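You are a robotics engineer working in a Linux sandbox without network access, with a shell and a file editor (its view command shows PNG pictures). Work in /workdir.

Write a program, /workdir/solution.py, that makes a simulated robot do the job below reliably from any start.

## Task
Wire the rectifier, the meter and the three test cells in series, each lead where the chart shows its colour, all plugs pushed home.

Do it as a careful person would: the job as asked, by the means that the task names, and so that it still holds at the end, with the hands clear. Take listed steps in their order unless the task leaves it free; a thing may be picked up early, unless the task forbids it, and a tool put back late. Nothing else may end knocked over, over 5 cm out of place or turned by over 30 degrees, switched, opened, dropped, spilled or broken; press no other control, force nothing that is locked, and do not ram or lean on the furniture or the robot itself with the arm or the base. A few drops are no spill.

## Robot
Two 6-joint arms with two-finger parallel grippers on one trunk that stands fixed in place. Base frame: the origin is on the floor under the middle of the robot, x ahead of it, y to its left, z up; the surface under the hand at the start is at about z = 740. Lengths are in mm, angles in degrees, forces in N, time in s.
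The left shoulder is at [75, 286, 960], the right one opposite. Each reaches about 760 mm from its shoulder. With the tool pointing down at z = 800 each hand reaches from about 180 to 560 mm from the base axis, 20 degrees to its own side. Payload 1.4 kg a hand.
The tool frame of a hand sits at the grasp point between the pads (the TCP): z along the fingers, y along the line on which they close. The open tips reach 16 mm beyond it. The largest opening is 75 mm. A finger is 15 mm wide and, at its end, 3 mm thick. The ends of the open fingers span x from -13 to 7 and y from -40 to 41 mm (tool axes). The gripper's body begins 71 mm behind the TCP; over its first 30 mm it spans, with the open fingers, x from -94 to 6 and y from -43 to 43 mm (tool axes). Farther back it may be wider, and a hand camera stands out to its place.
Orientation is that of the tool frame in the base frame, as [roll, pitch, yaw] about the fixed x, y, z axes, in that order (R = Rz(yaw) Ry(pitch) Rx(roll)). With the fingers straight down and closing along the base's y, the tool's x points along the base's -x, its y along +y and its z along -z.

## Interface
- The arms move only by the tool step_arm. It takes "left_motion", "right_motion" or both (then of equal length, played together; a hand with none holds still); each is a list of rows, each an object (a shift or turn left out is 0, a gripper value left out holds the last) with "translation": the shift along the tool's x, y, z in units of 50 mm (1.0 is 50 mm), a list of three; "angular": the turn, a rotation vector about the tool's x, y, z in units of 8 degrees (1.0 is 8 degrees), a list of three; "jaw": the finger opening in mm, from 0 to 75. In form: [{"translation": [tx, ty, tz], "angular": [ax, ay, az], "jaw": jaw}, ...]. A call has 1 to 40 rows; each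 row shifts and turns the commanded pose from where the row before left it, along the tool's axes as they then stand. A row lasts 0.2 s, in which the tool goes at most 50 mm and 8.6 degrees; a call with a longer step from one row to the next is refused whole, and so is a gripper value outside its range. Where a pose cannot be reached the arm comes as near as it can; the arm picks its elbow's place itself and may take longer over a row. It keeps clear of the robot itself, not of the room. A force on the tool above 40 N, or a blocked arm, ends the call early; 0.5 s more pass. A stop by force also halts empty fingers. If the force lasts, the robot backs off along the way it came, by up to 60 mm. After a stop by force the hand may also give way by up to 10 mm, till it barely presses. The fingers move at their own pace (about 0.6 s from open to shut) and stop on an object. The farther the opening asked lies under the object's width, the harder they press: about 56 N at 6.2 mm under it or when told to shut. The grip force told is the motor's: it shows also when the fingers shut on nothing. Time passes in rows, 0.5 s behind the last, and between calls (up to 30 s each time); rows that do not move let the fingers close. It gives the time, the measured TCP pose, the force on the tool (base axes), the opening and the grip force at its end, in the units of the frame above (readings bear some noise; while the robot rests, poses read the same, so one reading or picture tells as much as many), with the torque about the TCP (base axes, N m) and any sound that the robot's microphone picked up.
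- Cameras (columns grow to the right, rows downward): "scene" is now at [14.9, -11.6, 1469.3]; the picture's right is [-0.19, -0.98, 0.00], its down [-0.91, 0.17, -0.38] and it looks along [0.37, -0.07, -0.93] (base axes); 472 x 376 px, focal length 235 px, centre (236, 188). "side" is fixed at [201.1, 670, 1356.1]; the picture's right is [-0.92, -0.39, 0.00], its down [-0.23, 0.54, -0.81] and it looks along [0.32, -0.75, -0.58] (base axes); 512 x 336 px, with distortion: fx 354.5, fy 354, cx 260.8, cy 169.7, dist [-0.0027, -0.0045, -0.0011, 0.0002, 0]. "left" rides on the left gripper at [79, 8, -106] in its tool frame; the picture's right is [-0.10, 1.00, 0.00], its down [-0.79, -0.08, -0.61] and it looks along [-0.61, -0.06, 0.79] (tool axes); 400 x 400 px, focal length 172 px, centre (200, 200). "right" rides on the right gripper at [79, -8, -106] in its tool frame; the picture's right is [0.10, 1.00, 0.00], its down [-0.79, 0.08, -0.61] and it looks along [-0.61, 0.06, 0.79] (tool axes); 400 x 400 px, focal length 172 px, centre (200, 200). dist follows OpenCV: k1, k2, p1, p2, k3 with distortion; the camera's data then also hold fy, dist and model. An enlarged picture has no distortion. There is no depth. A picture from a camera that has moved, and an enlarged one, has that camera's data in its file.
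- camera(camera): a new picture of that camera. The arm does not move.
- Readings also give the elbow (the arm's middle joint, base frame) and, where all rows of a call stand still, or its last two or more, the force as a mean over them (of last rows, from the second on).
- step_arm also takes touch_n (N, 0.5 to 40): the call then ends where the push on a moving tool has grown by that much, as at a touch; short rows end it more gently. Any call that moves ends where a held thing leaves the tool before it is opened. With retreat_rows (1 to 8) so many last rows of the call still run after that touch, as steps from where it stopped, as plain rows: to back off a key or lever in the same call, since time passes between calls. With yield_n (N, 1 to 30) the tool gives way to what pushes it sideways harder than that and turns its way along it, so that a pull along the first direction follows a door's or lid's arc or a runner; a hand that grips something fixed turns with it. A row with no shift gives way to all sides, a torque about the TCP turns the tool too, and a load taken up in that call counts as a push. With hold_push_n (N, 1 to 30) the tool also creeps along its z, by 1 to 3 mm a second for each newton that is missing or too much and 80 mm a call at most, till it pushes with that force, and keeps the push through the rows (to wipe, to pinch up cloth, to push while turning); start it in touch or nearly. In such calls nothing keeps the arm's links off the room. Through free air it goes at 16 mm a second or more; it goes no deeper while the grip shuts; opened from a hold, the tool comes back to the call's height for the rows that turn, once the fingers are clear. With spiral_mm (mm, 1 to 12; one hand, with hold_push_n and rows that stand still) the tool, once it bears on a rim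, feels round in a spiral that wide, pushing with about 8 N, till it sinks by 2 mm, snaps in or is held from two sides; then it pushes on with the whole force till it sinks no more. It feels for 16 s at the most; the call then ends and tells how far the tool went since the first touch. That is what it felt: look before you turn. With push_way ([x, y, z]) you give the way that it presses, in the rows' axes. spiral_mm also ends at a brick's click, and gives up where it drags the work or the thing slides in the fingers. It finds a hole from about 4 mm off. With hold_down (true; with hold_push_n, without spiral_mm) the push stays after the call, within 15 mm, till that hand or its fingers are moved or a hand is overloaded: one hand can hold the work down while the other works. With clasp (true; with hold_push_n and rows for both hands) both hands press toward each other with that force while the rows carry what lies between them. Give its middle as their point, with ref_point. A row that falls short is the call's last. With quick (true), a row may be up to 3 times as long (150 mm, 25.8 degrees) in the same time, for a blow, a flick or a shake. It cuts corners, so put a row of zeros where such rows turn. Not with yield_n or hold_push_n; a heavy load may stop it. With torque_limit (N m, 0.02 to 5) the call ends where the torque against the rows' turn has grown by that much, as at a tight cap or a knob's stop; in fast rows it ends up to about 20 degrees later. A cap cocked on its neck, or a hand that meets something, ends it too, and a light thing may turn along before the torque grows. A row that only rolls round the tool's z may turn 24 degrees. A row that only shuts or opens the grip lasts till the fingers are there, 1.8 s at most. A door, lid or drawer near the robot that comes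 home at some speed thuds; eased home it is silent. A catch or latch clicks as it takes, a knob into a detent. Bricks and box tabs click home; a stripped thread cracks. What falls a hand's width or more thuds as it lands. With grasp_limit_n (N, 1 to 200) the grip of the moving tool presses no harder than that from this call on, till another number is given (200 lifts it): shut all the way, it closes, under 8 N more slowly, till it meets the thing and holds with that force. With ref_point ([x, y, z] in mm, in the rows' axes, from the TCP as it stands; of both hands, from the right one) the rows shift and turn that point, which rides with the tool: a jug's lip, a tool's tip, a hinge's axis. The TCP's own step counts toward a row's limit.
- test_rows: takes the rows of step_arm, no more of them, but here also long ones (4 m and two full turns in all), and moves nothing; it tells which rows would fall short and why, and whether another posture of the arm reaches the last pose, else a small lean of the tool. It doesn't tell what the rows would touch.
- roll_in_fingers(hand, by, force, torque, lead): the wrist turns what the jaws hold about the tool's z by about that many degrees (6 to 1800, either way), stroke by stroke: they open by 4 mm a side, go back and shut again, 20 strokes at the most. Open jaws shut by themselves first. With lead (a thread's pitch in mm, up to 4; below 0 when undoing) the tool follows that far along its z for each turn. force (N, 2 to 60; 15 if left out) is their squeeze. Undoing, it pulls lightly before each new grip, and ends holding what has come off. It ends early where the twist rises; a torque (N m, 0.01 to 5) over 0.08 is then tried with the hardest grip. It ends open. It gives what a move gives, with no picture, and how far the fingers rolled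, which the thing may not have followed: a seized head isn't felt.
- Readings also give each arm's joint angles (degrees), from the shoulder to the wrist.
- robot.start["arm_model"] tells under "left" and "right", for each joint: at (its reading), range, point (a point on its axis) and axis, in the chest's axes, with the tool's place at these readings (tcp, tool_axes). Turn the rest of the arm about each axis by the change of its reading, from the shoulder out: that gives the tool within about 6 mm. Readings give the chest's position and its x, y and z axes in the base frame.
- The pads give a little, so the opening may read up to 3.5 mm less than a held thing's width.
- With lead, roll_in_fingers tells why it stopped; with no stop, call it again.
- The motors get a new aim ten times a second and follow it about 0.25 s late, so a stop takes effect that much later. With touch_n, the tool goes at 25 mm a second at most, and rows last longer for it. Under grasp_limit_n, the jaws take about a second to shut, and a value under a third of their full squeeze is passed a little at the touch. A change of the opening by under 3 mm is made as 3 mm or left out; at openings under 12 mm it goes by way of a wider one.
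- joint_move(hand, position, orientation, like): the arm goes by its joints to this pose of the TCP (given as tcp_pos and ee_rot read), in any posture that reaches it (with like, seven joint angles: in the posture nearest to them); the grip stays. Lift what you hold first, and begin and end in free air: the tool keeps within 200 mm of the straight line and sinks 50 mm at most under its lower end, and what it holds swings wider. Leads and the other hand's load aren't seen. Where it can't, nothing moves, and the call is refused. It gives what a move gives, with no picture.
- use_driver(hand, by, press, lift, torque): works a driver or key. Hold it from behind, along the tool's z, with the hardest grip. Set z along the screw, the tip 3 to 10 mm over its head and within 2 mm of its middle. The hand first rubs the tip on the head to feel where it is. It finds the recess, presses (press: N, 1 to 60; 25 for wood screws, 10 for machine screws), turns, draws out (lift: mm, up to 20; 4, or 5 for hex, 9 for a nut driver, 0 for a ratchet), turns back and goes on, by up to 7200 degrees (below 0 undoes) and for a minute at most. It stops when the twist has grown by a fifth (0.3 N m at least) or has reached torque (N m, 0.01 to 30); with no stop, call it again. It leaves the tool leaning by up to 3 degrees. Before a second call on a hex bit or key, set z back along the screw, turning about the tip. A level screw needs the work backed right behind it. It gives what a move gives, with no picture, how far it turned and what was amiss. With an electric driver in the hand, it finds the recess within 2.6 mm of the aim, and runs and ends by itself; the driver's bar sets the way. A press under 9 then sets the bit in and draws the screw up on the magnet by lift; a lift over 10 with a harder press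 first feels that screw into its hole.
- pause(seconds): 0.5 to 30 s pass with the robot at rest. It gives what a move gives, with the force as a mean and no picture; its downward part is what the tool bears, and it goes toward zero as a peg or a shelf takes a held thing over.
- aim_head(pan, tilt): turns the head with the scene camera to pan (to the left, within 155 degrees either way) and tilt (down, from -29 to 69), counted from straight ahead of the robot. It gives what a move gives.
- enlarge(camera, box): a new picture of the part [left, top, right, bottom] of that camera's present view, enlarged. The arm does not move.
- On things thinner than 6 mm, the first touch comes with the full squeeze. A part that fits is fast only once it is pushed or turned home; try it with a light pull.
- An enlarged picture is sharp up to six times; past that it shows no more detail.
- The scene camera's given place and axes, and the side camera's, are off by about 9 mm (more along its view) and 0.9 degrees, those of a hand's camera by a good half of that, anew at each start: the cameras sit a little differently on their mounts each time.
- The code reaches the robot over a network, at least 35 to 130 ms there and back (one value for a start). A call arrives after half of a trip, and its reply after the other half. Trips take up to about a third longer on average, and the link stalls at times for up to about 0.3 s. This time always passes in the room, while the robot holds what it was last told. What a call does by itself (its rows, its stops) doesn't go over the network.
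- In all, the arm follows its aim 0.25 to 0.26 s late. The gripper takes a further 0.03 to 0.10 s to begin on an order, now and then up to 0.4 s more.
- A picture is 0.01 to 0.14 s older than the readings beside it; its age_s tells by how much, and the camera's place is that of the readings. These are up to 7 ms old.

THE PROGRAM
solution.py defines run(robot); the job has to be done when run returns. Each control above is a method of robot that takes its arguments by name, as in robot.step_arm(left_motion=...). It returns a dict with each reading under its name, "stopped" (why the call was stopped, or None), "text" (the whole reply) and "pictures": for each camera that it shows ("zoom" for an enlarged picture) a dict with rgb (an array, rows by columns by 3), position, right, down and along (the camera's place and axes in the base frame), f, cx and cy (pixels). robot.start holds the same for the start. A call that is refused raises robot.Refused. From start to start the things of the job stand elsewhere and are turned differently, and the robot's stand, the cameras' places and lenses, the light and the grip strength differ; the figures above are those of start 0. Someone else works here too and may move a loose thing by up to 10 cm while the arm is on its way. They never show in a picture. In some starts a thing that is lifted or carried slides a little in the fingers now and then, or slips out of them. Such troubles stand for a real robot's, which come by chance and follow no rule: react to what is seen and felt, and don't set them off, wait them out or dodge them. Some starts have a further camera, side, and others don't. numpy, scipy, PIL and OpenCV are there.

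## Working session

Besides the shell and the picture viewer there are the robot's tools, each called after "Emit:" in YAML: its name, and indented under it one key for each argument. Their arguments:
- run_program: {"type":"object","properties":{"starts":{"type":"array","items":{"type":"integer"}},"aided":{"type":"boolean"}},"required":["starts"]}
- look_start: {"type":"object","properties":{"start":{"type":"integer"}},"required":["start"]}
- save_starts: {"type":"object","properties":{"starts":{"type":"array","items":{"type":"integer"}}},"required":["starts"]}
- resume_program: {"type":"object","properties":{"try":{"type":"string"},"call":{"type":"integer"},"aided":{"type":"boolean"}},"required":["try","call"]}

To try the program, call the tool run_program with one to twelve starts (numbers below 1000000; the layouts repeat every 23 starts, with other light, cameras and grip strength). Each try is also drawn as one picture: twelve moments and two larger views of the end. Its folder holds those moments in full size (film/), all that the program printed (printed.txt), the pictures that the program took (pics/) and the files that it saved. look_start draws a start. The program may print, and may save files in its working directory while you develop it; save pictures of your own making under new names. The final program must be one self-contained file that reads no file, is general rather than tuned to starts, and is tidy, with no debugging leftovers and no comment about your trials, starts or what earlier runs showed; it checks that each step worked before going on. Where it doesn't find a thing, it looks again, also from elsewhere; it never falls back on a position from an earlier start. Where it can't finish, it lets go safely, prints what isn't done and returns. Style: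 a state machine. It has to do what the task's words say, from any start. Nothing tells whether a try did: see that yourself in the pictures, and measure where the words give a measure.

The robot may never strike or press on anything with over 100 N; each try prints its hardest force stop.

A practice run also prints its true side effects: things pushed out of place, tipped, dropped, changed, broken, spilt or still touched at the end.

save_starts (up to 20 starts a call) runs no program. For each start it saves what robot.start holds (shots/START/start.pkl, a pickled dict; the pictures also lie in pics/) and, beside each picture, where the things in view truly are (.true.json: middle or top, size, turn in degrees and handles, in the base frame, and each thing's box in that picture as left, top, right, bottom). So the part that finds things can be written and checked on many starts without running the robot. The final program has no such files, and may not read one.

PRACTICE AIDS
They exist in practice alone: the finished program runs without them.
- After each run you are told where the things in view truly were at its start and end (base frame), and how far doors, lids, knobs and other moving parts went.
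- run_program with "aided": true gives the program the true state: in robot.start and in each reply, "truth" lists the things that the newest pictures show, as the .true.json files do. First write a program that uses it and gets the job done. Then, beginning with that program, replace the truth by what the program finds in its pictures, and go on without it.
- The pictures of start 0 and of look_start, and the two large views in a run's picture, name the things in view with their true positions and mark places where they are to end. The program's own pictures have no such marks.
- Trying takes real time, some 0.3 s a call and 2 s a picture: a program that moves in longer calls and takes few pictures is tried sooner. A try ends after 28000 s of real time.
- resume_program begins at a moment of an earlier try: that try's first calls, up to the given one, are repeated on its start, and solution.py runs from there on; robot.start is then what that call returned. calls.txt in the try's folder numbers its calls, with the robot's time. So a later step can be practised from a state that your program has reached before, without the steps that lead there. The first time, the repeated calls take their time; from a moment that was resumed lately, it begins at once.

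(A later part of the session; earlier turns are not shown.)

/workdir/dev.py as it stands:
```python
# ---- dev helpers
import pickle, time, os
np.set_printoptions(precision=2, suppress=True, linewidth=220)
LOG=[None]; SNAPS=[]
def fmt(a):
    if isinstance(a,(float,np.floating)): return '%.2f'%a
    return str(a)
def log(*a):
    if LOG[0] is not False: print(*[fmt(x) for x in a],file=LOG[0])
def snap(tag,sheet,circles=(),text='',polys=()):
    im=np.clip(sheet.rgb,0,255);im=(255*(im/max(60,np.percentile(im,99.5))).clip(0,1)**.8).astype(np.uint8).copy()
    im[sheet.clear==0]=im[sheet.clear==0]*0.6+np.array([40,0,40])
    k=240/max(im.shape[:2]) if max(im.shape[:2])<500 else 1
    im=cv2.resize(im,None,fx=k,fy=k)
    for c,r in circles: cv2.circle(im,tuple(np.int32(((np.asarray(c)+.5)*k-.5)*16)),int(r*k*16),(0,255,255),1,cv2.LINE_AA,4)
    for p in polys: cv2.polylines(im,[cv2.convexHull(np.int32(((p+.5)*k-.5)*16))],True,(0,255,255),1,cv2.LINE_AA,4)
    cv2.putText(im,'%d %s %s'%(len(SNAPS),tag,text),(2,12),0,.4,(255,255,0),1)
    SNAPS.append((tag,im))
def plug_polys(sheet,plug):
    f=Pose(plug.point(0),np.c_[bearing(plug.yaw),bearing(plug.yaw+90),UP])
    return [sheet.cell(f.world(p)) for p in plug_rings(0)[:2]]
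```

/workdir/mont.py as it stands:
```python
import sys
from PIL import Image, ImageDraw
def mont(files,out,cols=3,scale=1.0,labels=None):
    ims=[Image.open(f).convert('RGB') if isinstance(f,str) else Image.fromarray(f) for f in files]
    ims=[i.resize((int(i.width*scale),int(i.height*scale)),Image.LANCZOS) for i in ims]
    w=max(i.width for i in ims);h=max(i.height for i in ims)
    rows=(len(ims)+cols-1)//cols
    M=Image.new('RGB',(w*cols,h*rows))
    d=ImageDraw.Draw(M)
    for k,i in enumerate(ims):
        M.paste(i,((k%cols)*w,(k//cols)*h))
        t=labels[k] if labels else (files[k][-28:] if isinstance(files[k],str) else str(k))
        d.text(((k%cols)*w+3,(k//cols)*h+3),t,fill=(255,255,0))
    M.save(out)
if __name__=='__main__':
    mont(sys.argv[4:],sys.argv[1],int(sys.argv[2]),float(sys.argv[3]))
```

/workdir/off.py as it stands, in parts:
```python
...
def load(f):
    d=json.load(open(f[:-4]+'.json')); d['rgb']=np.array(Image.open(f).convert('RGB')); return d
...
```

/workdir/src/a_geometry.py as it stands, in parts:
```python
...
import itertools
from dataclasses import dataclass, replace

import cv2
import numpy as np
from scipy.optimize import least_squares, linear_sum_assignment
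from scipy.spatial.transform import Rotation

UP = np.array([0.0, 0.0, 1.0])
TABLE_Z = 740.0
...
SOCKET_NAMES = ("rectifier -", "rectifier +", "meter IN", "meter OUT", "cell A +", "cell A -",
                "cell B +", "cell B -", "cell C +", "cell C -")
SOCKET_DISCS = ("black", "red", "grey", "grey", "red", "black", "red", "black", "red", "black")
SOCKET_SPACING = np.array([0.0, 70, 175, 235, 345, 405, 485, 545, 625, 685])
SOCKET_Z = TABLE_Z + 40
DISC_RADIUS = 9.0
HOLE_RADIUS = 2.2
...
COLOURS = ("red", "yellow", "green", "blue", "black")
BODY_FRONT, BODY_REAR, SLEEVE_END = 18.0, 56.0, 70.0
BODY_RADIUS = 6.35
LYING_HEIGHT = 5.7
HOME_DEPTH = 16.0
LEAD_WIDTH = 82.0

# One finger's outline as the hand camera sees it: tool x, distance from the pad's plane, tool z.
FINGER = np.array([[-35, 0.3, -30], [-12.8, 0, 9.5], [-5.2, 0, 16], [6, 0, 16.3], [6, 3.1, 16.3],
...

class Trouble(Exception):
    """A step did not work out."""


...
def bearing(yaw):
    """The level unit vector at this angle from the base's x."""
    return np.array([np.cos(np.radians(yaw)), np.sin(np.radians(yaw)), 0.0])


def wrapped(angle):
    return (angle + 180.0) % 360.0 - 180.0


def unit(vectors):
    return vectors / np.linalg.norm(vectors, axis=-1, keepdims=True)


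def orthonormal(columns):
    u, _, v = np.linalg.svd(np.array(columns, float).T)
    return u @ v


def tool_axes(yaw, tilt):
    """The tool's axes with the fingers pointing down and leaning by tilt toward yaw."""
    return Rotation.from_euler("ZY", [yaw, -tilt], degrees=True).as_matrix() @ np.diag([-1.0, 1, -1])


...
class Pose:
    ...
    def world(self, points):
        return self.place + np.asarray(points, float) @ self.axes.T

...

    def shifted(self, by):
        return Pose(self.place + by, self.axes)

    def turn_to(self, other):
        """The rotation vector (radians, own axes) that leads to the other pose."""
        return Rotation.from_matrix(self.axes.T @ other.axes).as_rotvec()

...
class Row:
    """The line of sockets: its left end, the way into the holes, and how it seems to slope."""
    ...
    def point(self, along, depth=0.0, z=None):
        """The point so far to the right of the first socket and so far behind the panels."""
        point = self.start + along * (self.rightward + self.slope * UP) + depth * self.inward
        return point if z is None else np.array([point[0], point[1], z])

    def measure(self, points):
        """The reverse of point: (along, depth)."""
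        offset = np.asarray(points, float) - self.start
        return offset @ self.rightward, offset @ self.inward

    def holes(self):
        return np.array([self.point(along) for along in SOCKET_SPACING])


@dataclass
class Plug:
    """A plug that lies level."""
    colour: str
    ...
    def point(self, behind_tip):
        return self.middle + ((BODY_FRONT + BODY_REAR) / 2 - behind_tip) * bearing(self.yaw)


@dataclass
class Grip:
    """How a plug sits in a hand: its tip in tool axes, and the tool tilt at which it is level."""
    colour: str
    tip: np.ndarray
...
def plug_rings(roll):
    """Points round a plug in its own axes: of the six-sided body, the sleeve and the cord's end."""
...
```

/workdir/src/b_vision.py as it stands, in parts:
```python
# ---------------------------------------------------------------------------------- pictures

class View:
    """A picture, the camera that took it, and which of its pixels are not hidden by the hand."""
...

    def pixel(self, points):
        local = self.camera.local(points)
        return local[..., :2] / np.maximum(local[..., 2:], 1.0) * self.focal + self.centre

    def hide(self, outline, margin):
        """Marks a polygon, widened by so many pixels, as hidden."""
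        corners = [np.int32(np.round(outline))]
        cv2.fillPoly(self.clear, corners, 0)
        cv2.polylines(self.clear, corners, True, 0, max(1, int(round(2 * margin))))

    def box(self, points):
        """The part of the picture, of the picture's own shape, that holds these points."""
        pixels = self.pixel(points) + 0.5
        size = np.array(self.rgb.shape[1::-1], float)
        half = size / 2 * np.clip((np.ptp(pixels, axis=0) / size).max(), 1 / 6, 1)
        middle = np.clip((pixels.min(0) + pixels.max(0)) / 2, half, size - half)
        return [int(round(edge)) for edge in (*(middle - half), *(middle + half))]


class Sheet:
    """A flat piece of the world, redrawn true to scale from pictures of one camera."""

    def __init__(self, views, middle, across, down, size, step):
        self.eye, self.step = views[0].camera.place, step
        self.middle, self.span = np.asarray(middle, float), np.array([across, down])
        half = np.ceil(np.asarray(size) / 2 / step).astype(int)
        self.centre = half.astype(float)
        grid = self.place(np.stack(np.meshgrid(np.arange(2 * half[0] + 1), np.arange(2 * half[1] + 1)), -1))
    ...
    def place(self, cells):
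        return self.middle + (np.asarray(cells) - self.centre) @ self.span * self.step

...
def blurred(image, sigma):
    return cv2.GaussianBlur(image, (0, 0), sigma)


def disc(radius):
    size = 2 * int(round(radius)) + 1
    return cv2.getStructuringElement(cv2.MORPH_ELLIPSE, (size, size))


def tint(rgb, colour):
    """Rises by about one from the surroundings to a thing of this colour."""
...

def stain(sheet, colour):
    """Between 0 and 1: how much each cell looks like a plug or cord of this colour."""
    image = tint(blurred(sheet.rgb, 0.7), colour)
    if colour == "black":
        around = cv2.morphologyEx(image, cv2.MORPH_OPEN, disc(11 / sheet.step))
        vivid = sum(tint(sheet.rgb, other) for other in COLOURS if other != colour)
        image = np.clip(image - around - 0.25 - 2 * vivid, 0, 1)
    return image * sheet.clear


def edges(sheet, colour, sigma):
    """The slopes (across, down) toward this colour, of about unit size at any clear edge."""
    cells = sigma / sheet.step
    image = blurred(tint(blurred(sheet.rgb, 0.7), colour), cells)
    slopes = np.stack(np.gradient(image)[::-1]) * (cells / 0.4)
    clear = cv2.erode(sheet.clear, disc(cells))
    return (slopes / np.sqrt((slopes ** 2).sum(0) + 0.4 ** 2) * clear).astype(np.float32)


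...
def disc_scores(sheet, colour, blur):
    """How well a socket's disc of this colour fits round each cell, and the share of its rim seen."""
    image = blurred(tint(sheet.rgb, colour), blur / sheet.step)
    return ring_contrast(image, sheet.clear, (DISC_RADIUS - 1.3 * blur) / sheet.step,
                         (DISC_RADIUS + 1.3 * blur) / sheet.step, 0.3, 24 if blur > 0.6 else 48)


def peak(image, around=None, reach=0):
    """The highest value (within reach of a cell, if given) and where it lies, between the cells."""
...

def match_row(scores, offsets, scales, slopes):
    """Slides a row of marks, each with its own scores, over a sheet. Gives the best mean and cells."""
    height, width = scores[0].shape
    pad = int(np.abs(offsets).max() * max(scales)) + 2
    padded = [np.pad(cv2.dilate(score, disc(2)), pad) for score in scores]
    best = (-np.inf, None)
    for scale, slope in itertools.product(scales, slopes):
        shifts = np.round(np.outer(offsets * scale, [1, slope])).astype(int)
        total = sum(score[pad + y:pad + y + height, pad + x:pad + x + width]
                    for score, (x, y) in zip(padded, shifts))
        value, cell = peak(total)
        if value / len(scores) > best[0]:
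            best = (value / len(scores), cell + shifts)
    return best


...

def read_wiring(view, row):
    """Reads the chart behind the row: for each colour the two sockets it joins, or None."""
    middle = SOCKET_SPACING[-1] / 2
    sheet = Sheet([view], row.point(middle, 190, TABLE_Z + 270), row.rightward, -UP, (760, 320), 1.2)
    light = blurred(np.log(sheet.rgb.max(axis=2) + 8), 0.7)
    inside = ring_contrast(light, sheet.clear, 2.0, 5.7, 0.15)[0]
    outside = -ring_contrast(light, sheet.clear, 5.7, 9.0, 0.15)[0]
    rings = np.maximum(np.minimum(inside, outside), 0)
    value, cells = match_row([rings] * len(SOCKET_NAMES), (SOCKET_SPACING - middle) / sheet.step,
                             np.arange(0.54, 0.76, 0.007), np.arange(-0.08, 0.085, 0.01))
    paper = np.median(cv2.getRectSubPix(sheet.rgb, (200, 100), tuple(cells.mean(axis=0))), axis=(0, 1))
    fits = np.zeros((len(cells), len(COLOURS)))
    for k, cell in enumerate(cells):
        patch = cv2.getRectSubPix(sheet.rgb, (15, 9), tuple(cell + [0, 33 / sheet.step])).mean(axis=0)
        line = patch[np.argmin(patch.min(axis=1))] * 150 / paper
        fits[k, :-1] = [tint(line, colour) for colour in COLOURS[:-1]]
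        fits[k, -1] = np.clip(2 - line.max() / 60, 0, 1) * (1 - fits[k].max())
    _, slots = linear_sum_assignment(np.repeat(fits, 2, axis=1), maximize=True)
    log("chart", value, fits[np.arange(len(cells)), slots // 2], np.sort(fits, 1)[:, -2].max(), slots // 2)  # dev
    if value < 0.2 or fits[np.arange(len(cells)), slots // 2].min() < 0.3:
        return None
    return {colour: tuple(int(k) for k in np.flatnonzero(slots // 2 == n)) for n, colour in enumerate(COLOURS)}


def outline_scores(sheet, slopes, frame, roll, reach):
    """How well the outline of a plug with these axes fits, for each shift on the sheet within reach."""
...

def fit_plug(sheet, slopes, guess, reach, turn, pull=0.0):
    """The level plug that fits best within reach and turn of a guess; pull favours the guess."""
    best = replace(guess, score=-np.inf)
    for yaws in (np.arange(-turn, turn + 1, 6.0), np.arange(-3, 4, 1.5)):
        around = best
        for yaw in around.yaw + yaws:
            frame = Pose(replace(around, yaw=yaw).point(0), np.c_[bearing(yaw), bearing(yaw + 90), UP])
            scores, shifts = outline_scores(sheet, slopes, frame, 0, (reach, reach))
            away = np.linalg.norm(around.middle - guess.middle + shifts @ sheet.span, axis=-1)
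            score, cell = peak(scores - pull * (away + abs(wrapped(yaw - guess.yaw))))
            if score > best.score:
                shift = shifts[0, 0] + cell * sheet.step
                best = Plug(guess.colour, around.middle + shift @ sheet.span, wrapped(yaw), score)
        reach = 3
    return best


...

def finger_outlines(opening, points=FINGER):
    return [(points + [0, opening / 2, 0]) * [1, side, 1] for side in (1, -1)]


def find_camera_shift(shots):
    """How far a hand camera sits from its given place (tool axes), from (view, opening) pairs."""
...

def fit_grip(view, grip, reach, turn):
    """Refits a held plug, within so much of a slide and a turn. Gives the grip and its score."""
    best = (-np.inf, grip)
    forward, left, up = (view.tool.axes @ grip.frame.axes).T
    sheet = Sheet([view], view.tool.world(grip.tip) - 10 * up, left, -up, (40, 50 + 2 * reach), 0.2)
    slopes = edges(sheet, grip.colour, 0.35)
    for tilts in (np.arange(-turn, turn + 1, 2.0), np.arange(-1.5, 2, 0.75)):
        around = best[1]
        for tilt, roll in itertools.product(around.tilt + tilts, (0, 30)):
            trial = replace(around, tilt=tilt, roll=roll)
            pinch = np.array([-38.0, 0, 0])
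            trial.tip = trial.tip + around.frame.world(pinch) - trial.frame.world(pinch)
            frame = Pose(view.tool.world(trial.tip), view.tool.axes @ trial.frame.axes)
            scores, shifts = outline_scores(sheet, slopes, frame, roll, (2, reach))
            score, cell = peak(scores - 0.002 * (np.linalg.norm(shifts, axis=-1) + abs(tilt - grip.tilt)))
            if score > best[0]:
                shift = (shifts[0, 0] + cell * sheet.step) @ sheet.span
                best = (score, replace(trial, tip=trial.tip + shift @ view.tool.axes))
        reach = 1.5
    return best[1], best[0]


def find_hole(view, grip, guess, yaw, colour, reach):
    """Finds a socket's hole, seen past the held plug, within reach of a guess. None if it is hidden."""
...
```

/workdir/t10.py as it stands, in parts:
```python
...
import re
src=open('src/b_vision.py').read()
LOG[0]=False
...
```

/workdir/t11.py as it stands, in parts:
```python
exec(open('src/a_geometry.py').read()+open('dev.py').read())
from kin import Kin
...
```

```bash
cd /workdir
python3 - <<'EOF'
import re
a=open('src/a_geometry.py').read()
a=a.replace('''from dataclasses import dataclass, replace
''','''from dataclasses import dataclass, replace
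from enum import Enum, auto
''').replace('''from scipy.spatial.transform import Rotation
''','''from scipy.spatial import ConvexHull
from scipy.spatial.transform import Rotation
''')
a=a.replace('''    def shifted(self, by):
''','''    def __matmul__(self, inner):
        return Pose(self.world(inner.place), self.axes @ inner.axes)

    def inverse(self):
        return Pose(-self.place @ self.axes, self.axes.T)

    def shifted(self, by):
''')
a=a.replace('''    def holes(self):
        return np.array([self.point(along) for along in SOCKET_SPACING])
''','''    def holes(self):
        return np.array([self.point(along) for along in SOCKET_SPACING])

    def frame(self):
        rightward = unit(self.rightward + self.slope * UP)
        return Pose(self.point(ROW_MIDDLE), np.c_[rightward, self.inward, np.cross(rightward, self.inward)])
''')
a=a.replace('''SOCKET_Z = TABLE_Z + 40
''','''ROW_MIDDLE = SOCKET_SPACING[-1] / 2
SOCKET_Z = TABLE_Z + 40
''')
a=a.replace('''        return self.middle + ((BODY_FRONT + BODY_REAR) / 2 - behind_tip) * bearing(self.yaw)
''','''        return self.middle + ((BODY_FRONT + BODY_REAR) / 2 - behind_tip) * bearing(self.yaw)

    @property
    def frame(self):
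        """The plug's own axes (forward, left, up), placed at the tip."""
        return Pose(self.point(0), np.c_[bearing(self.yaw), bearing(self.yaw + 90), UP])
''')
open('src/a_geometry.py','w').write(a)

b=open('src/b_vision.py').read()
i=b.index('def match_row');j=b.index('def read_wiring')
b=b[:i]+'''def match_row(scores, offsets, scales, slopes, bends, reach):
    """Slides a row of marks, each with its own scores, within reach of a sheet's middle.

    The row may be scaled, sloped and bent by perspective. Gives the best mean score and the cells.
    """
    pad = 2 * int(np.abs(offsets).max()) + max(reach)
    padded = [np.pad(cv2.dilate(score, disc(2)), pad) for score in scores]
    corner = np.array(scores[0].shape[::-1]) // 2 - reach
    best = (-np.inf, None)
    for scale, slope, bend in itertools.product(scales, slopes, bends):
        corners = corner + np.round(np.outer(offsets * scale / (1 + bend * offsets), [1, slope])).astype(int)
        total = sum(score[y:y + 2 * reach[1], x:x + 2 * reach[0]] for score, (x, y) in zip(padded, corners + pad))
        if total.max() / len(scores) > best[0]:
            value, cell = peak(total)
            best = (value / len(scores), corners + cell)
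    return best


# ---------------------------------------------------------------------------------- finding things

def sight_sockets(views, guess, sockets, depths, bends, reach):
    """Looks for these sockets near a guessed row. Gives those found and the rays to them."""
    spacing = SOCKET_SPACING[sockets]
    about = spacing.mean()
    size = (2.3 * np.abs(spacing - about).max() + 2 * reach[0], 2 * reach[1] + 60)
    best = (-np.inf,)
    for depth in depths:
        sheet = Sheet(views, guess.point(about, depth), guess.rightward, -UP, size, 1.0)
        by_colour = {colour: disc_scores(sheet, colour, 1.0)[0] for colour in set(SOCKET_DISCS)}
        scores = [np.maximum(by_colour[SOCKET_DISCS[k]] - 0.2, 0) for k in sockets]
        value, cells = match_row(scores, spacing - about, np.arange(0.91, 1.095, 0.015),
                                 np.arange(-0.135, 0.14, 0.015), bends, reach)
        if value > best[0]:
            best = (value, sheet, scores, cells)
    _, sheet, scores, cells = best
    values, cells = (np.array(part) for part in zip(*(peak(score, cell, 6) for score, cell in zip(scores, cells))))
    found = values > 0.22
    snap("sockets", sheet, [(cell, 12) for cell in cells[found]], str(values))  # dev
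    return np.array(sockets)[found], unit(sheet.place(cells[found]) - sheet.eye)


def find_row(views, guess):
    """The row of sockets as the head camera sees it, or None."""
    found, rays = sight_sockets(views, guess, np.arange(len(SOCKET_NAMES)), (-70, 0, 70), [0], (170, 80))
    if len(found) < 8:
        return None

    def misfit(x):
        offsets = Row(x[:3], x[3], x[4]).holes()[found] - views[0].camera.place
        return np.r_[np.cross(rays, offsets).ravel(), 0.03 * (x[3] - guess.yaw)]

    fit = least_squares(misfit, np.r_[guess.start, guess.yaw, 0.0], loss="soft_l1", f_scale=0.5)
    misses = np.linalg.norm(fit.fun[:-1].reshape(-1, 3), axis=1)
    log("row", found, fit.x, misses)  # dev
    return Row(fit.x[:3], fit.x[3], fit.x[4]) if (misses < 2.5).sum() >= 8 else None


'''+b[j:]
b=b.replace('''    middle = SOCKET_SPACING[-1] / 2
    sheet = Sheet([view], row.point(middle, 190''','''    sheet = Sheet([view], row.point(ROW_MIDDLE, 190''')
b=b.replace('''(SOCKET_SPACING - middle) / sheet.step,
                             np.arange(0.54, 0.76, 0.007), np.arange(-0.08, 0.085, 0.01))''','''(SOCKET_SPACING - ROW_MIDDLE) / sheet.step,
                             np.arange(0.54, 0.76, 0.007), np.arange(-0.08, 0.085, 0.01), [0], (140, 130))''')
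i=b.index('def fit_plug');j=b.index('def finger_outlines')
b=b[:i]+'''class PlugFinder:
    """Finds the plugs of one colour that lie in the plane of a level sheet."""

    def __init__(self, sheet, colour, sigma):
        self.sheet, self.colour = sheet, colour
        self.stain, self.slopes = stain(sheet, colour), edges(sheet, colour, sigma)

    def fit(self, guess, reach, turn, pull=0.0):
        """The plug that fits best within reach and turn of a guess; pull favours the guess."""
        sheet, best = self.sheet, replace(guess, score=-np.inf)
        for yaws in (np.arange(-turn, turn + 1, 6.0), np.arange(-3, 4, 1.5)):
            around = best
            for yaw in around.yaw + yaws:
                frame = replace(around, yaw=yaw).frame
                scores, shifts = outline_scores(sheet, self.slopes, frame, 0, (reach, reach))
                away = np.linalg.norm(around.middle - guess.middle + shifts @ sheet.span, axis=-1)
                score, cell = peak(scores - pull * (away + abs(wrapped(yaw - guess.yaw))))
                if score > best.score:
                    shift = shifts[0, 0] + cell * sheet.step
                    best = Plug(self.colour, around.middle + shift @ sheet.span, wrapped(yaw), score)
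            reach = 3
        body = best.frame.world([[-behind, left, 0] for behind in range(22, 56, 4) for left in (-3, 0, 3)])
        fill = cv2.remap(self.stain, np.float32([sheet.cell(body)]), None, cv2.INTER_LINEAR).mean()
        log("   fill", self.colour, best.middle, best.yaw, best.score, fill) if VERBOSE else 0  # dev
        return replace(best, score=best.score * min(1.0, fill / 0.3))

    def search(self, allowed):
        """All plugs that lie on the allowed cells, the surest first."""
        step = self.sheet.step
        filled = cv2.morphologyEx(self.stain, cv2.MORPH_CLOSE, disc(2.5 / step))
        bulk = blurred(cv2.erode(filled, disc(3 / step)), 5 / step) * allowed
        plugs = []
        for _ in range(12):
            value, cell = peak(bulk)
            if value < 0.03:
                break
            cv2.circle(bulk, tuple(np.int32(cell)), int(15 / step), 0, -1)
            plugs.append(self.fit(Plug(self.colour, self.sheet.place(cell), 0.0), 14, 177))
        distinct = []
        for plug in sorted(plugs, key=lambda plug: -plug.score):
            if plug.score > LEAST_SCORE and not any(plug.overlaps(other) for other in distinct):
                distinct.append(plug)
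        return distinct


'''+b[j:]
open('src/b_vision.py','w').write(b)
a=open('src/a_geometry.py').read()
a=a.replace('''        return Pose(self.point(0), np.c_[bearing(self.yaw), bearing(self.yaw + 90), UP])
''','''        return Pose(self.point(0), np.c_[bearing(self.yaw), bearing(self.yaw + 90), UP])

    def overlaps(self, other):
        forward, left, _ = (other.middle - self.middle) @ self.frame.axes
        return abs(forward) < 30 and abs(left) < 9
''').replace('''LEAD_WIDTH = 82.0
''','''LEAD_WIDTH = 82.0
LEAST_SCORE = 0.33
''')
open('src/a_geometry.py','w').write(a)
d=open('dev.py').read()
d=d.replace("LOG=[None];","VERBOSE=False; LOG=[None];")
open('dev.py','w').write(d)
EOF
cat > t8.py <<'EOF'
exec(open('src/a_geometry.py').read()+open('src/b_vision.py').read()+open('dev.py').read())
from mont import mont
import glob,sys
LOG[0]=False
for d in sorted(glob.glob('runs/014_*'))+sorted(glob.glob('runs/012_*')):
    L,am,T=pickle.load(open(d+'/log.pkl','rb'));t=time.time()
    views=[View(L[i][3]) for i in (1,2,3)]
    row=find_row(views,Row(np.array([520.,260,SOCKET_Z]),0.));t1=time.time()
    w=read_wiring(View(L[4][3]),row);t2=time.time()
    assert w=={'red':(1,2),'yellow':(3,4),'green':(5,6),'blue':(7,8),'black':(0,9)},w
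    tp=[x for x in T if x['name'].endswith('plug')]
    true=Row(row.start+UP*(SOCKET_Z-row.start[2]),0.)
    for v in views: v.camera=true.frame()@row.frame().inverse()@v.camera
    row=true
    sheet=Sheet(views,row.point(342,-150,TABLE_Z+LYING_HEIGHT),row.rightward,-row.inward,(1200,340),1.0)
    al,dp=row.measure(sheet.place(np.stack(np.meshgrid(np.arange(sheet.rgb.shape[1]),np.arange(sheet.rgb.shape[0])),-1)))
    allowed=(dp<-12)&(dp>-285)&(al>-235)&(al<935)
    out=[]
    for c in COLOURS:
        F=PlugFinder(sheet,c,1.0);ps=F.search(allowed)
        tr=[x for x in tp if x['name']==c+' plug']
        s=c[:3]+':'
        for p in ps[:4]:
            best=min(tr,key=lambda x:np.linalg.norm(np.array(x['centre'])[:2]-p.point(28)[:2]))
            e=p.point(28)[:2]-np.array(best['centre'])[:2]
            fill=cv2.remap(F.stain,np.float32([sheet.cell(p.frame.world([[-b,l,0] for b in range(22,56,4) for l in(-3,0,3)]))]),None,1).mean()
            s+=' %.2f/%.1f'%(p.score,fill)+('' if np.linalg.norm(e)<30 and abs(wrapped(p.yaw-best['yaw']-90))<10 else '!(%d,%d)'%row.measure(p.middle))
        out.append(s+' A%d'%((F.stain>.4)&allowed).sum())
    print(d[9:],'%.1f %.1f %.1f'%(t1-t,t2-t1,time.time()-t2),' | '.join(out))
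EOF
python3 t8.py
```

```text
start100 1.6 0.3 5.6 red: 0.64/1.0 0.63/1.0 A1762 | yel: 0.76/1.0 0.73/1.0 A2159 | gre: 0.63/0.8 0.62/0.8 A1918 | blu: 0.64/1.0 0.62/1.0 A1758 | bla: 0.78/0.9 0.74/0.8 0.60/0.7!(163,-240) 0.47/0.3!(484,-273) A6258
start101 1.6 0.3 5.2 red: 0.62/1.0 0.62/0.9 A1680 | yel: 0.60/0.9 0.58/0.8 A1772 | gre: 0.61/0.7 0.60/0.7 A1878 | blu: 0.67/1.0 0.65/1.0 A1853 | bla: 0.80/0.8 0.74/0.6 0.62/0.6!(545,-269) 0.57/0.5!(611,-248) A4781
start102 1.3 0.3 4.8 red: 0.67/1.0 0.64/1.0 A1831 | yel: 0.73/1.0 0.70/1.0 A2145 | gre: 0.61/0.7 0.61/0.7 A1846 | blu: 0.63/1.0 0.61/0.9 A1815 | bla: 0.77/0.8 0.74/0.8 0.60/0.5!(22,-92) 0.55/0.5!(185,-246) A5917
start103 1.3 0.3 5.0 red: 0.69/1.0 0.69/1.0 A1878 | yel: 0.74/1.0 0.73/1.0 A2228 | gre: 0.55/0.7 0.55/0.7 A1683 | blu: 0.66/1.0 0.62/1.0 A1795 | bla: 0.75/0.7 0.73/0.8 0.58/0.3!(228,-119) 0.44/0.3!(33,-9) A3035
start104 1.3 0.3 4.7 red: 0.57/0.9 0.56/0.9 A1557 | yel: 0.56/0.8 0.55/0.7 A1504 | gre: 0.57/0.5 0.56/0.6 A1435 | blu: 0.70/1.0 0.68/1.0 A1959 | bla: 0.77/0.8 0.71/0.6 0.68/0.5!(859,-22) 0.59/0.6!(642,-238) A3171
start105 1.3 0.3 5.1 red: 0.67/1.0 0.66/1.0 A1823 | yel: 0.73/1.0 0.72/1.0 A2212 | gre: 0.61/0.7 0.59/0.7 A1853 | blu: 0.66/1.0 0.66/1.0 A1892 | bla: 0.78/0.8 0.75/0.9 0.65/0.4!(47,-236) 0.63/0.7 A5634
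start106 1.3 0.3 4.9 red: 0.60/1.0 0.56/0.9 A1625 | yel: 0.68/1.0 0.65/1.0 A1961 | gre: 0.61/0.7 0.59/0.7 A2040 | blu: 0.64/1.0 0.63/1.0 A1817 | bla: 0.77/1.0 0.74/0.8 0.61/0.6!(916,-30) 0.54/0.5!(536,-268) A4935
start107 1.3 0.3 5.2 red: 0.66/1.0 0.65/1.0 A1770 | yel: 0.76/1.0 0.72/1.0 A2122 | gre: 0.62/0.9 0.61/0.9 A1793 | blu: 0.66/1.0 0.66/1.0 A1906 | bla: 0.78/1.0 0.77/0.9 0.47/0.3!(35,-9) 0.41/0.4!(261,-122) A2681
start108 1.4 0.3 5.5 red: 0.58/0.9 0.57/0.9 A1610 | yel: 0.68/1.0 0.66/1.0 A2039 | gre: 0.57/0.8 0.57/0.7 A1822 | blu: 0.69/1.0 0.66/1.0 A1896 | bla: 0.78/1.0 0.75/0.8 0.64/0.6!(248,-291) 0.57/0.4!(528,-253) A5705
start109 1.7 0.4 5.5 red: 0.62/1.0 0.62/0.9 A1682 | yel: 0.70/1.0 0.67/1.0 0.39/0.5!(95,-243) A2049 | gre: 0.61/0.9 0.60/0.9 A1782 | blu: 0.63/1.0 0.61/0.9 A1769 | bla: 0.78/0.8 0.77/0.8 0.69/0.5!(869,-13) 0.57/0.6!(64,-239) A7134
start110 1.9 0.4 4.9 red: 0.60/0.9 0.59/0.9 A1389 | yel: 0.59/0.8 0.58/0.8 A1690 | gre: 0.59/0.8 0.59/0.7 A1725 | blu: 0.62/0.9 0.60/0.9 A1734 | bla: 0.79/0.8 0.70/0.8 0.50/0.5!(641,-232) 0.47/0.6!(204,-4) A3384
start111 1.4 0.3 5.0 red: 0.61/1.0 0.60/0.9 A1775 | yel: 0.73/1.0 0.67/1.0 A2020 | gre: 0.59/0.7 0.58/0.7 A1736 | blu: 0.66/1.0 0.62/1.0 A1883 | bla: 0.77/1.0 0.77/0.9 0.60/0.4!(248,-254) 0.55/0.5!(315,-253) A6586
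start17 1.3 0.3 5.3 red: 0.48/0.8 0.47/0.7 A1361 | yel: 0.71/1.0 0.70/1.0 0.39/0.5!(94,-243) A2046 | gre: 0.63/0.8 0.62/0.8 A1934 | blu: 0.67/1.0 0.62/1.0 A1850 | bla: 0.79/1.0 0.77/0.8 0.64/0.7!(66,-239) 0.54/0.5!(127,-246) A7695
start20 1.6 0.4 5.6 red: 0.67/1.0 0.65/1.0 A1827 | yel: 0.76/1.0 0.75/1.0 A2188 | gre: 0.63/0.8 0.62/0.9 A1947 | blu: 0.68/1.0 0.66/0.9 A2008 | bla: 0.80/0.8 0.78/0.7 0.60/0.7!(218,-117) 0.56/0.6!(73,-241) A8143
start22 1.8 0.3 5.2 red: 0.68/1.0 0.66/1.0 A1874 | yel: 0.75/1.0 0.74/1.0 A2371 | gre: 0.63/0.9 0.61/0.9 A1807 | blu: 0.65/1.0 0.63/1.0 A1158 | bla: 0.81/1.0 0.76/0.8 0.50/0.5!(726,-196) 0.48/0.4!(525,-234) A5529
start3 1.5 0.3 4.9 red: 0.68/1.0 0.66/1.0 A1900 | yel: 0.72/1.0 0.71/1.0 A2052 | gre: 0.64/0.7 0.62/0.7 A1958 | blu: 0.69/1.0 0.67/1.0 A1933 | bla: 0.79/0.9 0.78/0.9 0.63/1.0!(100,-142) 0.55/1.0!(179,-164) A5949
start5 1.5 0.3 5.7 red: 0.68/1.0 0.67/1.0 A1908 | yel: 0.70/1.0!(126,-99) 0.69/1.0 A2218 | gre: 0.62/0.9 0.61/0.9 A1786 | blu: 0.65/1.0 0.64/1.0 A1854 | bla: 0.79/0.8 0.79/0.8 0.61/0.7!(19,-97) 0.59/0.5!(109,-111) A7123
start9 1.7 0.4 5.6 red: 0.66/1.0 0.66/1.0 A1758 | yel: 0.72/1.0 0.72/1.0 A2239 | gre: 0.61/0.8 0.60/0.8 A1846 | blu: 0.67/1.0 0.65/1.0 A1853 | bla: 0.81/1.0 0.77/0.8 0.56/0.6!(-12,-217) 0.54/0.5!(550,-268) A5366
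```

```bash
cd /workdir && python3 - <<'EOF'
b=open('src/b_vision.py').read()
i=b.index('def stain');j=b.index('def edges')
b=b[:i]+'''def stain(sheet, colour):
    """Between 0 and 1: how much each cell looks like a plug or cord of this colour."""
    rgb = blurred(sheet.rgb, 0.7)
    if colour != "black":
        return tint(rgb, colour) * sheet.clear
    light = np.log(rgb.max(axis=2) + 8)
    darkness = cv2.morphologyEx(light, cv2.MORPH_BLACKHAT, disc(14 / sheet.step))
    vivid = sum(tint(rgb, other) for other in COLOURS if other != colour)
    return np.clip((darkness - 0.3) / 0.4 - 3 * vivid, 0, 1) * sheet.clear


'''+b[j:]
b=b.replace('''        body = best.frame.world([[-behind, left, 0] for behind in range(22, 56, 4) for left in (-3, 0, 3)])
        fill = cv2.remap(self.stain, np.float32([sheet.cell(body)]), None, cv2.INTER_LINEAR).mean()
''','''        lines = best.frame.world([[[-behind, left, 0] for behind in range(22, 56, 4)] for left in (-3, 0, 3)])
        fill = cv2.remap(self.stain, np.float32(sheet.cell(lines)), None, cv2.INTER_LINEAR).mean(axis=1).min()
''').replace("fill / 0.3))","fill / 0.4))")
open('src/b_vision.py','w').write(b)
t=open('t8.py').read()
t=t.replace("np.float32([sheet.cell(p.frame.world([[-b,l,0] for b in range(22,56,4) for l in(-3,0,3)]))]),None,1).mean()","np.float32(sheet.cell(p.frame.world([[[-b,l,0] for b in range(22,56,4)] for l in(-3,0,3)]))),None,1).mean(1).min()")
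open('t8.py','w').write(t)
EOF
python3 t8.py | sed 's/ A[0-9]*//g'
```

```text
start100 1.5 0.3 5.4 red: 0.64/0.9 0.63/0.9 | yel: 0.76/1.0 0.73/1.0 | gre: 0.63/0.7 0.62/0.6 | blu: 0.64/0.9 0.62/0.9 | bla: 0.78/0.8 0.75/0.9
start101 1.4 0.3 5.1 red: 0.62/0.9 0.62/0.9 | yel: 0.60/0.6 0.58/0.5 | gre: 0.61/0.6 0.60/0.7 | blu: 0.67/1.0 0.65/0.9 | bla: 0.80/0.7 0.74/0.4 0.33/0.3!(208,-4)
start102 1.5 0.3 4.9 red: 0.67/1.0 0.64/0.9 | yel: 0.73/1.0 0.70/1.0 | gre: 0.61/0.6 0.61/0.6 | blu: 0.63/0.9 0.61/0.9 | bla: 0.77/0.9 0.74/0.6
start103 1.6 0.3 4.4 red: 0.69/1.0 0.69/1.0 | yel: 0.74/1.0 0.73/1.0 | gre: 0.55/0.5 0.55/0.5 | blu: 0.66/1.0 0.62/0.9 | bla: 0.75/0.4 0.73/0.9 0.34/0.3!(197,-4)
start104 1.3 0.3 5.0 red: 0.57/0.8 0.56/0.8 | yel: 0.56/0.6 0.55/0.5 | gre: 0.57/0.4 0.56/0.5 | blu: 0.70/1.0 0.68/1.0 | bla: 0.77/0.4 0.71/0.6 0.68/0.5!(859,-22) 0.55/0.4!(642,-240)
start105 1.3 0.3 5.1 red: 0.67/0.9 0.66/1.0 | yel: 0.73/1.0 0.72/1.0 | gre: 0.61/0.6 0.59/0.6 | blu: 0.66/0.9 0.66/0.9 | bla: 0.78/0.7 0.76/1.0 0.46/0.6!(934,-172) 0.35/0.2
start106 1.7 0.3 5.3 red: 0.60/0.9 0.56/0.9 | yel: 0.68/0.9 0.65/0.9 | gre: 0.61/0.6 0.59/0.6 | blu: 0.64/0.9 0.63/0.9 | bla: 0.77/1.0 0.74/0.7 0.50/0.3!(906,-88)
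start107 1.3 0.3 4.9 red: 0.66/0.9 0.65/0.9 | yel: 0.76/1.0 0.72/1.0 | gre: 0.62/0.8 0.61/0.8 | blu: 0.66/0.9 0.66/0.9 | bla: 0.78/1.0 0.77/0.9
start108 1.3 0.3 5.0 red: 0.58/0.8 0.57/0.8 | yel: 0.68/0.9 0.66/0.9 | gre: 0.57/0.7 0.57/0.6 | blu: 0.69/1.0 0.66/0.9 | bla: 0.79/1.0 0.75/0.9 0.64/0.6!(248,-291)
start109 1.7 0.3 5.0 red: 0.62/0.9 0.62/0.8 | yel: 0.70/1.0 0.67/1.0 | gre: 0.61/0.8 0.60/0.8 | blu: 0.63/0.9 0.61/0.9 | bla: 0.78/0.9 0.77/0.9 0.40/0.3!(66,-239)
start110 1.3 0.3 4.4 red: 0.60/0.8 0.59/0.8 | yel: 0.59/0.6 0.58/0.7 | gre: 0.59/0.7 0.59/0.6 | blu: 0.62/0.9 0.60/0.9 | bla: 0.79/0.8 0.71/0.8 0.35/0.3!(204,-4)
start111 1.2 0.3 4.8 red: 0.61/0.9 0.60/0.9 | yel: 0.73/1.0 0.67/1.0 | gre: 0.59/0.6 0.58/0.7 | blu: 0.66/0.9 0.62/0.9 | bla: 0.77/1.0 0.77/1.0 0.52/0.4!(591,-234)
start17 1.4 0.3 5.2 red: 0.48/0.7 0.47/0.6 | yel: 0.71/1.0 0.70/1.0 | gre: 0.63/0.8 0.62/0.8 | blu: 0.67/0.9 0.62/0.9 | bla: 0.79/1.0 0.77/0.8 0.65/0.5!(63,-239) 0.37/0.3!(28,-232)
start20 1.4 0.3 5.3 red: 0.67/1.0 0.65/0.9 | yel: 0.76/1.0 0.75/1.0 | gre: 0.63/0.8 0.62/0.8 | blu: 0.68/0.9 0.66/0.9 | bla: 0.80/0.8 0.78/0.7
start22 1.4 0.3 4.9 red: 0.68/1.0 0.66/0.9 | yel: 0.75/1.0 0.74/1.0 | gre: 0.63/0.8 0.61/0.8 | blu: 0.65/0.9 0.63/0.9 | bla: 0.81/1.0 0.76/0.9
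start3 1.5 0.3 4.8 red: 0.68/1.0 0.66/0.9 | yel: 0.72/1.0 0.71/1.0 | gre: 0.64/0.7 0.62/0.7 | blu: 0.69/1.0 0.67/0.9 | bla: 0.79/0.8 0.78/0.9
start5 1.4 0.4 5.8 red: 0.68/1.0 0.67/1.0 | yel: 0.70/1.0!(126,-99) 0.69/1.0 | gre: 0.62/0.8 0.61/0.8 | blu: 0.65/0.9 0.64/0.9 | bla: 0.79/0.7 0.78/0.8 0.34/0.3!(239,-254)
start9 1.8 0.4 5.6 red: 0.66/1.0 0.66/0.9 | yel: 0.72/1.0 0.72/1.0 | gre: 0.61/0.7 0.60/0.7 | blu: 0.67/1.0 0.65/0.9 | bla: 0.81/1.0 0.77/0.9
```

```bash
cd /workdir && cat > src/c_motion.py <<'EOF'

# ---------------------------------------------------------------------------------- the arms

JOINTS = [0, 1, 3, 4, 5, 6]
STIFFNESS = np.array([80, 70, 80, 10.5, 10, 10]) * 1000.0  # N mm per radian
PLAY = np.radians([0.18, 0.35, 0.24, 0.34, 0.29, 0.2])  # how far friction lets each joint trail
MOST_SAG = np.radians([2, 3, 3, 4, 4, 4])
OFFSET_SPREAD = np.radians([1.2, 1.2, 1.5, 4, 3, 3])  # how far the joints may be from their readings
GRIPPER_BODY = np.array([[-50, 30, -30], [-96, 43, -46], [-96, 43, -101], [6, 43, -101], [6, 43, -65]])
TRAVEL_Z = TABLE_Z + 190


class Chain:
    """One arm's kinematics. Joint angles are in radians."""

    def __init__(self, model, chest):
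        self.rest = np.radians(model["at"])[JOINTS]
        self.limits = np.radians(model["range"])[JOINTS]
        self.points = chest.world(model["point"])[JOINTS]
        self.axes = unit(np.array(model["axis"], float)[JOINTS]) @ chest.axes.T
        self.tool = chest @ Pose(np.array(model["tcp"], float), orthonormal(model["tool_axes"]))

    def forward(self, angles):
        """The tool's pose, and how it shifts and turns with each joint."""
        link, points, axes = Pose(np.zeros(3), np.eye(3)), [], []
        for point, axis, angle in zip(self.points, self.axes, angles - self.rest):
            points.append(link.world(point))
            axes.append(link.axes @ axis)
            turn = cv2.Rodrigues(axis * angle)[0]
            link = link @ Pose(point - turn @ point, turn)
        tool = link @ self.tool
        return tool, np.vstack([np.cross(axes, tool.place - points).T, np.transpose(axes)])

    def pose(self, angles):
        return self.forward(angles)[0]

    def inverse(self, target, angles):
        """The joint angles near the given ones that reach a pose, or None."""
        for _ in range(40):
            tool, jacobian = self.forward(angles)
            error = np.r_[target.place - tool.place, tool.axes @ tool.turn_to(target)]
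            step = np.linalg.lstsq(jacobian, error, rcond=None)[0]
            angles = angles + step * min(1.0, 0.35 / (np.abs(step).max() + 1e-12))
            if np.abs(step).max() < 1e-5:
                return angles
        return None


class Hand:
    """One arm with its gripper and camera. Poses are true ones: the readings' offsets are taken off."""

    def __init__(self, robot, name):
        self.robot, self.name = robot, name
        self.side = 1 if name == "left" else -1
        start = robot.start
        chest = Pose(np.array(start["chest position"], float), orthonormal(start["chest axes"]))
        self.chain = Chain(start["arm_model"][name], chest)
        self.offsets, self.sag = np.zeros(len(JOINTS)), np.zeros(len(JOINTS))
        self.camera_shift = np.zeros(3)
        self.note(start)
        self.aim = self.chain.pose(self.readings)
        self.mount = self.aim.inverse() @ View(start["pictures"][name]).camera
        self.floor = TABLE_Z
        self.grip = None

    def note(self, reply):
        """Takes over the readings of a reply."""
        axes = Rotation.from_euler("xyz", reply[f"{self.name}_ee_rot"], degrees=True).as_matrix()
        tool = Pose(np.array(reply[f"{self.name}_tcp_pos"], float), axes)
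        self.readings = self.chain.inverse(tool, np.radians(reply[f"{self.name}_joint angles"])[JOINTS])
        self.opening = reply[f"{self.name}_gripper_width"]

    @property
    def angles(self):
        return self.readings + self.offsets

    @property
    def pose(self):
        return self.chain.pose(self.angles)

    @property
    def tip(self):
        return self.pose.world(self.grip.tip)

    def rows_to(self, aim, pace):
        """Equal rows from the present aim to a new one."""
        turn = self.aim.turn_to(aim)
        shift = aim.place - self.aim.place
        count = int(max(np.linalg.norm(shift) / pace, np.degrees(np.linalg.norm(turn)) / 7)) + 1
        return [{"translation": (shift @ self.aim.axes @ cv2.Rodrigues(turn * k / count)[0] / count / 50).tolist(),
                 "angular": (np.degrees(turn) / count / 8).tolist()} for k in range(count)]

    def reaches(self, *targets):
        """Whether the arm can take these poses, one after the other."""
        rows, aim = [], self.aim
        for target in targets:
            angles = self.chain.inverse(target, self.chain.rest)
            if angles is None:
                return False
            angles = angles - self.offsets
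            if np.min([angles - self.chain.limits[:, 0], self.chain.limits[:, 1] - angles]) < np.radians(3):
                return False
            ahead = self.chain.pose(angles)
            rows.append({"translation": (aim.local(ahead.place) / 50).tolist(),
                         "angular": (np.degrees(aim.turn_to(ahead)) / 8).tolist()})
            aim = ahead
        text = self.robot.test_rows(**{f"{self.name}_motion": rows})["text"]
        log("  test", self.name, targets[-1].place, text[:200]) if "every row is in reach" not in text else 0  # dev
        return "every row is in reach" in text

    def send(self, rows):
        """Plays rows. Gives the last reply; after a stop, the aim is where the tool stands."""
        for first in range(0, len(rows), 40):
            reply = self.robot.step_arm(**{f"{self.name}_motion": rows[first:first + 40]})
            self.note(reply)
            dev_reply(self, reply)  # dev
            if reply["stopped"]:
                self.aim = self.chain.pose(self.readings)
                break
        return reply

    def move(self, *targets, jaw=None, pace=35.0, push=None, touching=False):
        """Goes through these poses, allowing for the joints' sag and friction.

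        push is a force for the held plug's tip to exert. Unless touching, the sag is learnt anew.
        """
        rows, goal = [], self.angles
        for target in targets:
            before, goal = goal, self.chain.inverse(target, goal)
            if goal is None:
                raise Trouble(f"the {self.name} arm cannot reach {np.round(target.place)}")
            order = goal - self.offsets + self.sag + PLAY * np.clip((goal - before) / np.radians(0.1), -1, 1)
            if push is not None:
                load = np.r_[push, np.cross(target.axes @ self.grip.tip, push)]
                order = order + load @ self.chain.forward(goal)[1] / STIFFNESS
            aim = self.chain.pose(order)
            rows += self.rows_to(aim, pace)
            self.aim = aim
        if jaw is not None:
            rows[0]["jaw"] = jaw
        reply = self.send(rows + [{"translation": [0, 0, 0]}])
        log("  move", self.name, target.place, "err", self.pose.place - target.place, np.degrees(self.pose.turn_to(target)), "sag", np.degrees(self.sag), "w", self.opening) if MOVES else 0  # dev
        if reply["stopped"] and push is None:
            raise Trouble(f"the {self.name} arm stopped: {reply['stopped']}")
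        if not touching and push is None:
            self.learn_sag(order, self.angles - before)
        return reply

    def learn_sag(self, order, moved):
        lag = order - self.readings
        sag = np.where(np.abs(moved) > np.radians(0.12), lag - PLAY * np.sign(moved),
                       np.clip(self.sag, lag - PLAY, lag + PLAY))
        self.sag = np.clip(sag, -MOST_SAG, MOST_SAG)

    def settle(self, target, within, point=(0, 0, 0)):
        """Moves until this point of the tool is within so much of its target. Gives what is left."""
        for _ in range(5):
            error = np.linalg.norm(self.pose.world(point) - target.world(point))
            if error < within:
                break
            self.move(target, pace=15.0)
        return np.linalg.norm(self.pose.world(point) - target.world(point))

    def travel(self, target, height=TRAVEL_Z, jaw=None):
        """Goes up to a safe height, across, and down to a pose."""
        self.move(self.pose.raised_to(height), target.raised_to(height), target, jaw=jaw)
        if self.settle(target, 5.0) > 15:
            raise Trouble(f"the {self.name} arm did not get to {np.round(target.place)}")

    def set_jaw(self, opening):
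        self.send([{"jaw": opening}, {"jaw": opening}])

    def look(self, points=None, box=None):
        """An enlarged view of these points or of this box, with the fingers marked as hidden."""
        if box is None:
            box = zoom_box(self.pose @ self.mount.shifted(self.camera_shift), HAND_LENS, points)
        reply = self.robot.enlarge(camera=self.name, box=box)
        view = View(reply["pictures"]["zoom"])
        self.readings = self.chain.inverse(view.camera @ self.mount.inverse(), self.readings)
        view.tool = self.pose
        view.camera = view.tool @ self.mount.shifted(self.camera_shift)
        for outline in finger_outlines(max(self.opening, 2 * LYING_HEIGHT if self.grip else 0)):
            view.hide(view.pixel(view.tool.world(outline)), 0.5 * view.focal / 135)
        dev_look(self, reply, view)  # dev
        return view


def hand_hull(opening):
    """The planes that bound the fingers and the gripper's body, in tool axes."""
    return ConvexHull(np.vstack([*finger_outlines(opening), GRIPPER_BODY, GRIPPER_BODY * [1, -1, 1]])).equations


@dataclass
class Sighting:
    """Sockets that a hand camera saw: the joint readings then, and the rays in tool axes."""
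    hand: Hand
    readings: np.ndarray
    sockets: np.ndarray
    rays: np.ndarray


def calibrate(hands, sightings, seen_row):
    """Fits the hands' joint offsets and the true row to the sightings. Gives the row and the misses."""
    count = len(JOINTS)

    def unpack(x):
        offsets = {hand: x[3 + count * k:3 + count * (k + 1)] * OFFSET_SPREAD for k, hand in enumerate(hands)}
        return Row(seen_row.start + [12 * x[0], 12 * x[1], 0], seen_row.yaw + x[2]), offsets

    def misses(x):
        row, offsets = unpack(x)
        holes = row.holes()
        for seen in sightings:
            tool = seen.hand.chain.pose(seen.readings + offsets[seen.hand])
            yield np.cross(seen.rays, tool.local(holes[seen.sockets]) - seen.hand.mount.place - seen.hand.camera_shift)

    fit = least_squares(lambda x: np.r_[np.vstack(list(misses(x))).ravel(), x], np.zeros(3 + count * len(hands)),
                        loss="soft_l1", f_scale=1.5)
    row, offsets = unpack(fit.x)
    for hand in hands:
        hand.offsets = offsets[hand]
    log("calibrate", row.start, row.yaw, *[np.degrees(hand.offsets) for hand in hands], np.array([np.median(np.linalg.norm(m, axis=1)) for m in misses(fit.x)]))  # dev
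    return row, [np.linalg.norm(miss, axis=1) for miss in misses(fit.x)]

EOF
cat > src/d_plan.py <<'EOF'

# ---------------------------------------------------------------------------------- planning

BENCH_ALONG, BENCH_DEPTH = (-235.0, 935.0), (-288.0, -6.0)
PANEL_TOP, JAR_TOP, JAR_DEPTH = TABLE_Z + 100, TABLE_Z + 150, 30.0
WORK_TILT = 38.0
PINCH = 38.0  # how far behind its tip a plug is gripped
FINGER_DROP = 16.3  # how far the fingers' ends lie below the TCP
HOVER = 70.0
LAY_DEPTH = -65.0  # where a plug's tip is laid down
HANG_Z, TOUCH_Z = TABLE_Z + 330, TABLE_Z + 260  # TCP heights: a short lead hangs free, touches the table


def holding(plug, tilt, skew=0.0):
    """The tool's pose round a level plug."""
    axes = tool_axes(plug.yaw + skew, tilt)
    rise = FINGER_DROP - LYING_HEIGHT
    return Pose(plug.point(PINCH) - axes[:, 2] * rise / np.cos(np.radians(tilt)), axes)


def plug_at(row, along, depth, z=TABLE_Z + LYING_HEIGHT):
    """A plug that points at the panels, with its tip at this place."""
    return Plug("", row.point(along, depth - (BODY_FRONT + BODY_REAR) / 2, z), row.yaw)


class Bench:
    """What the head camera sees in front of the panels: loose plugs, cords, and plugs in sockets."""

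    def __init__(self, views, row, wiring, home):
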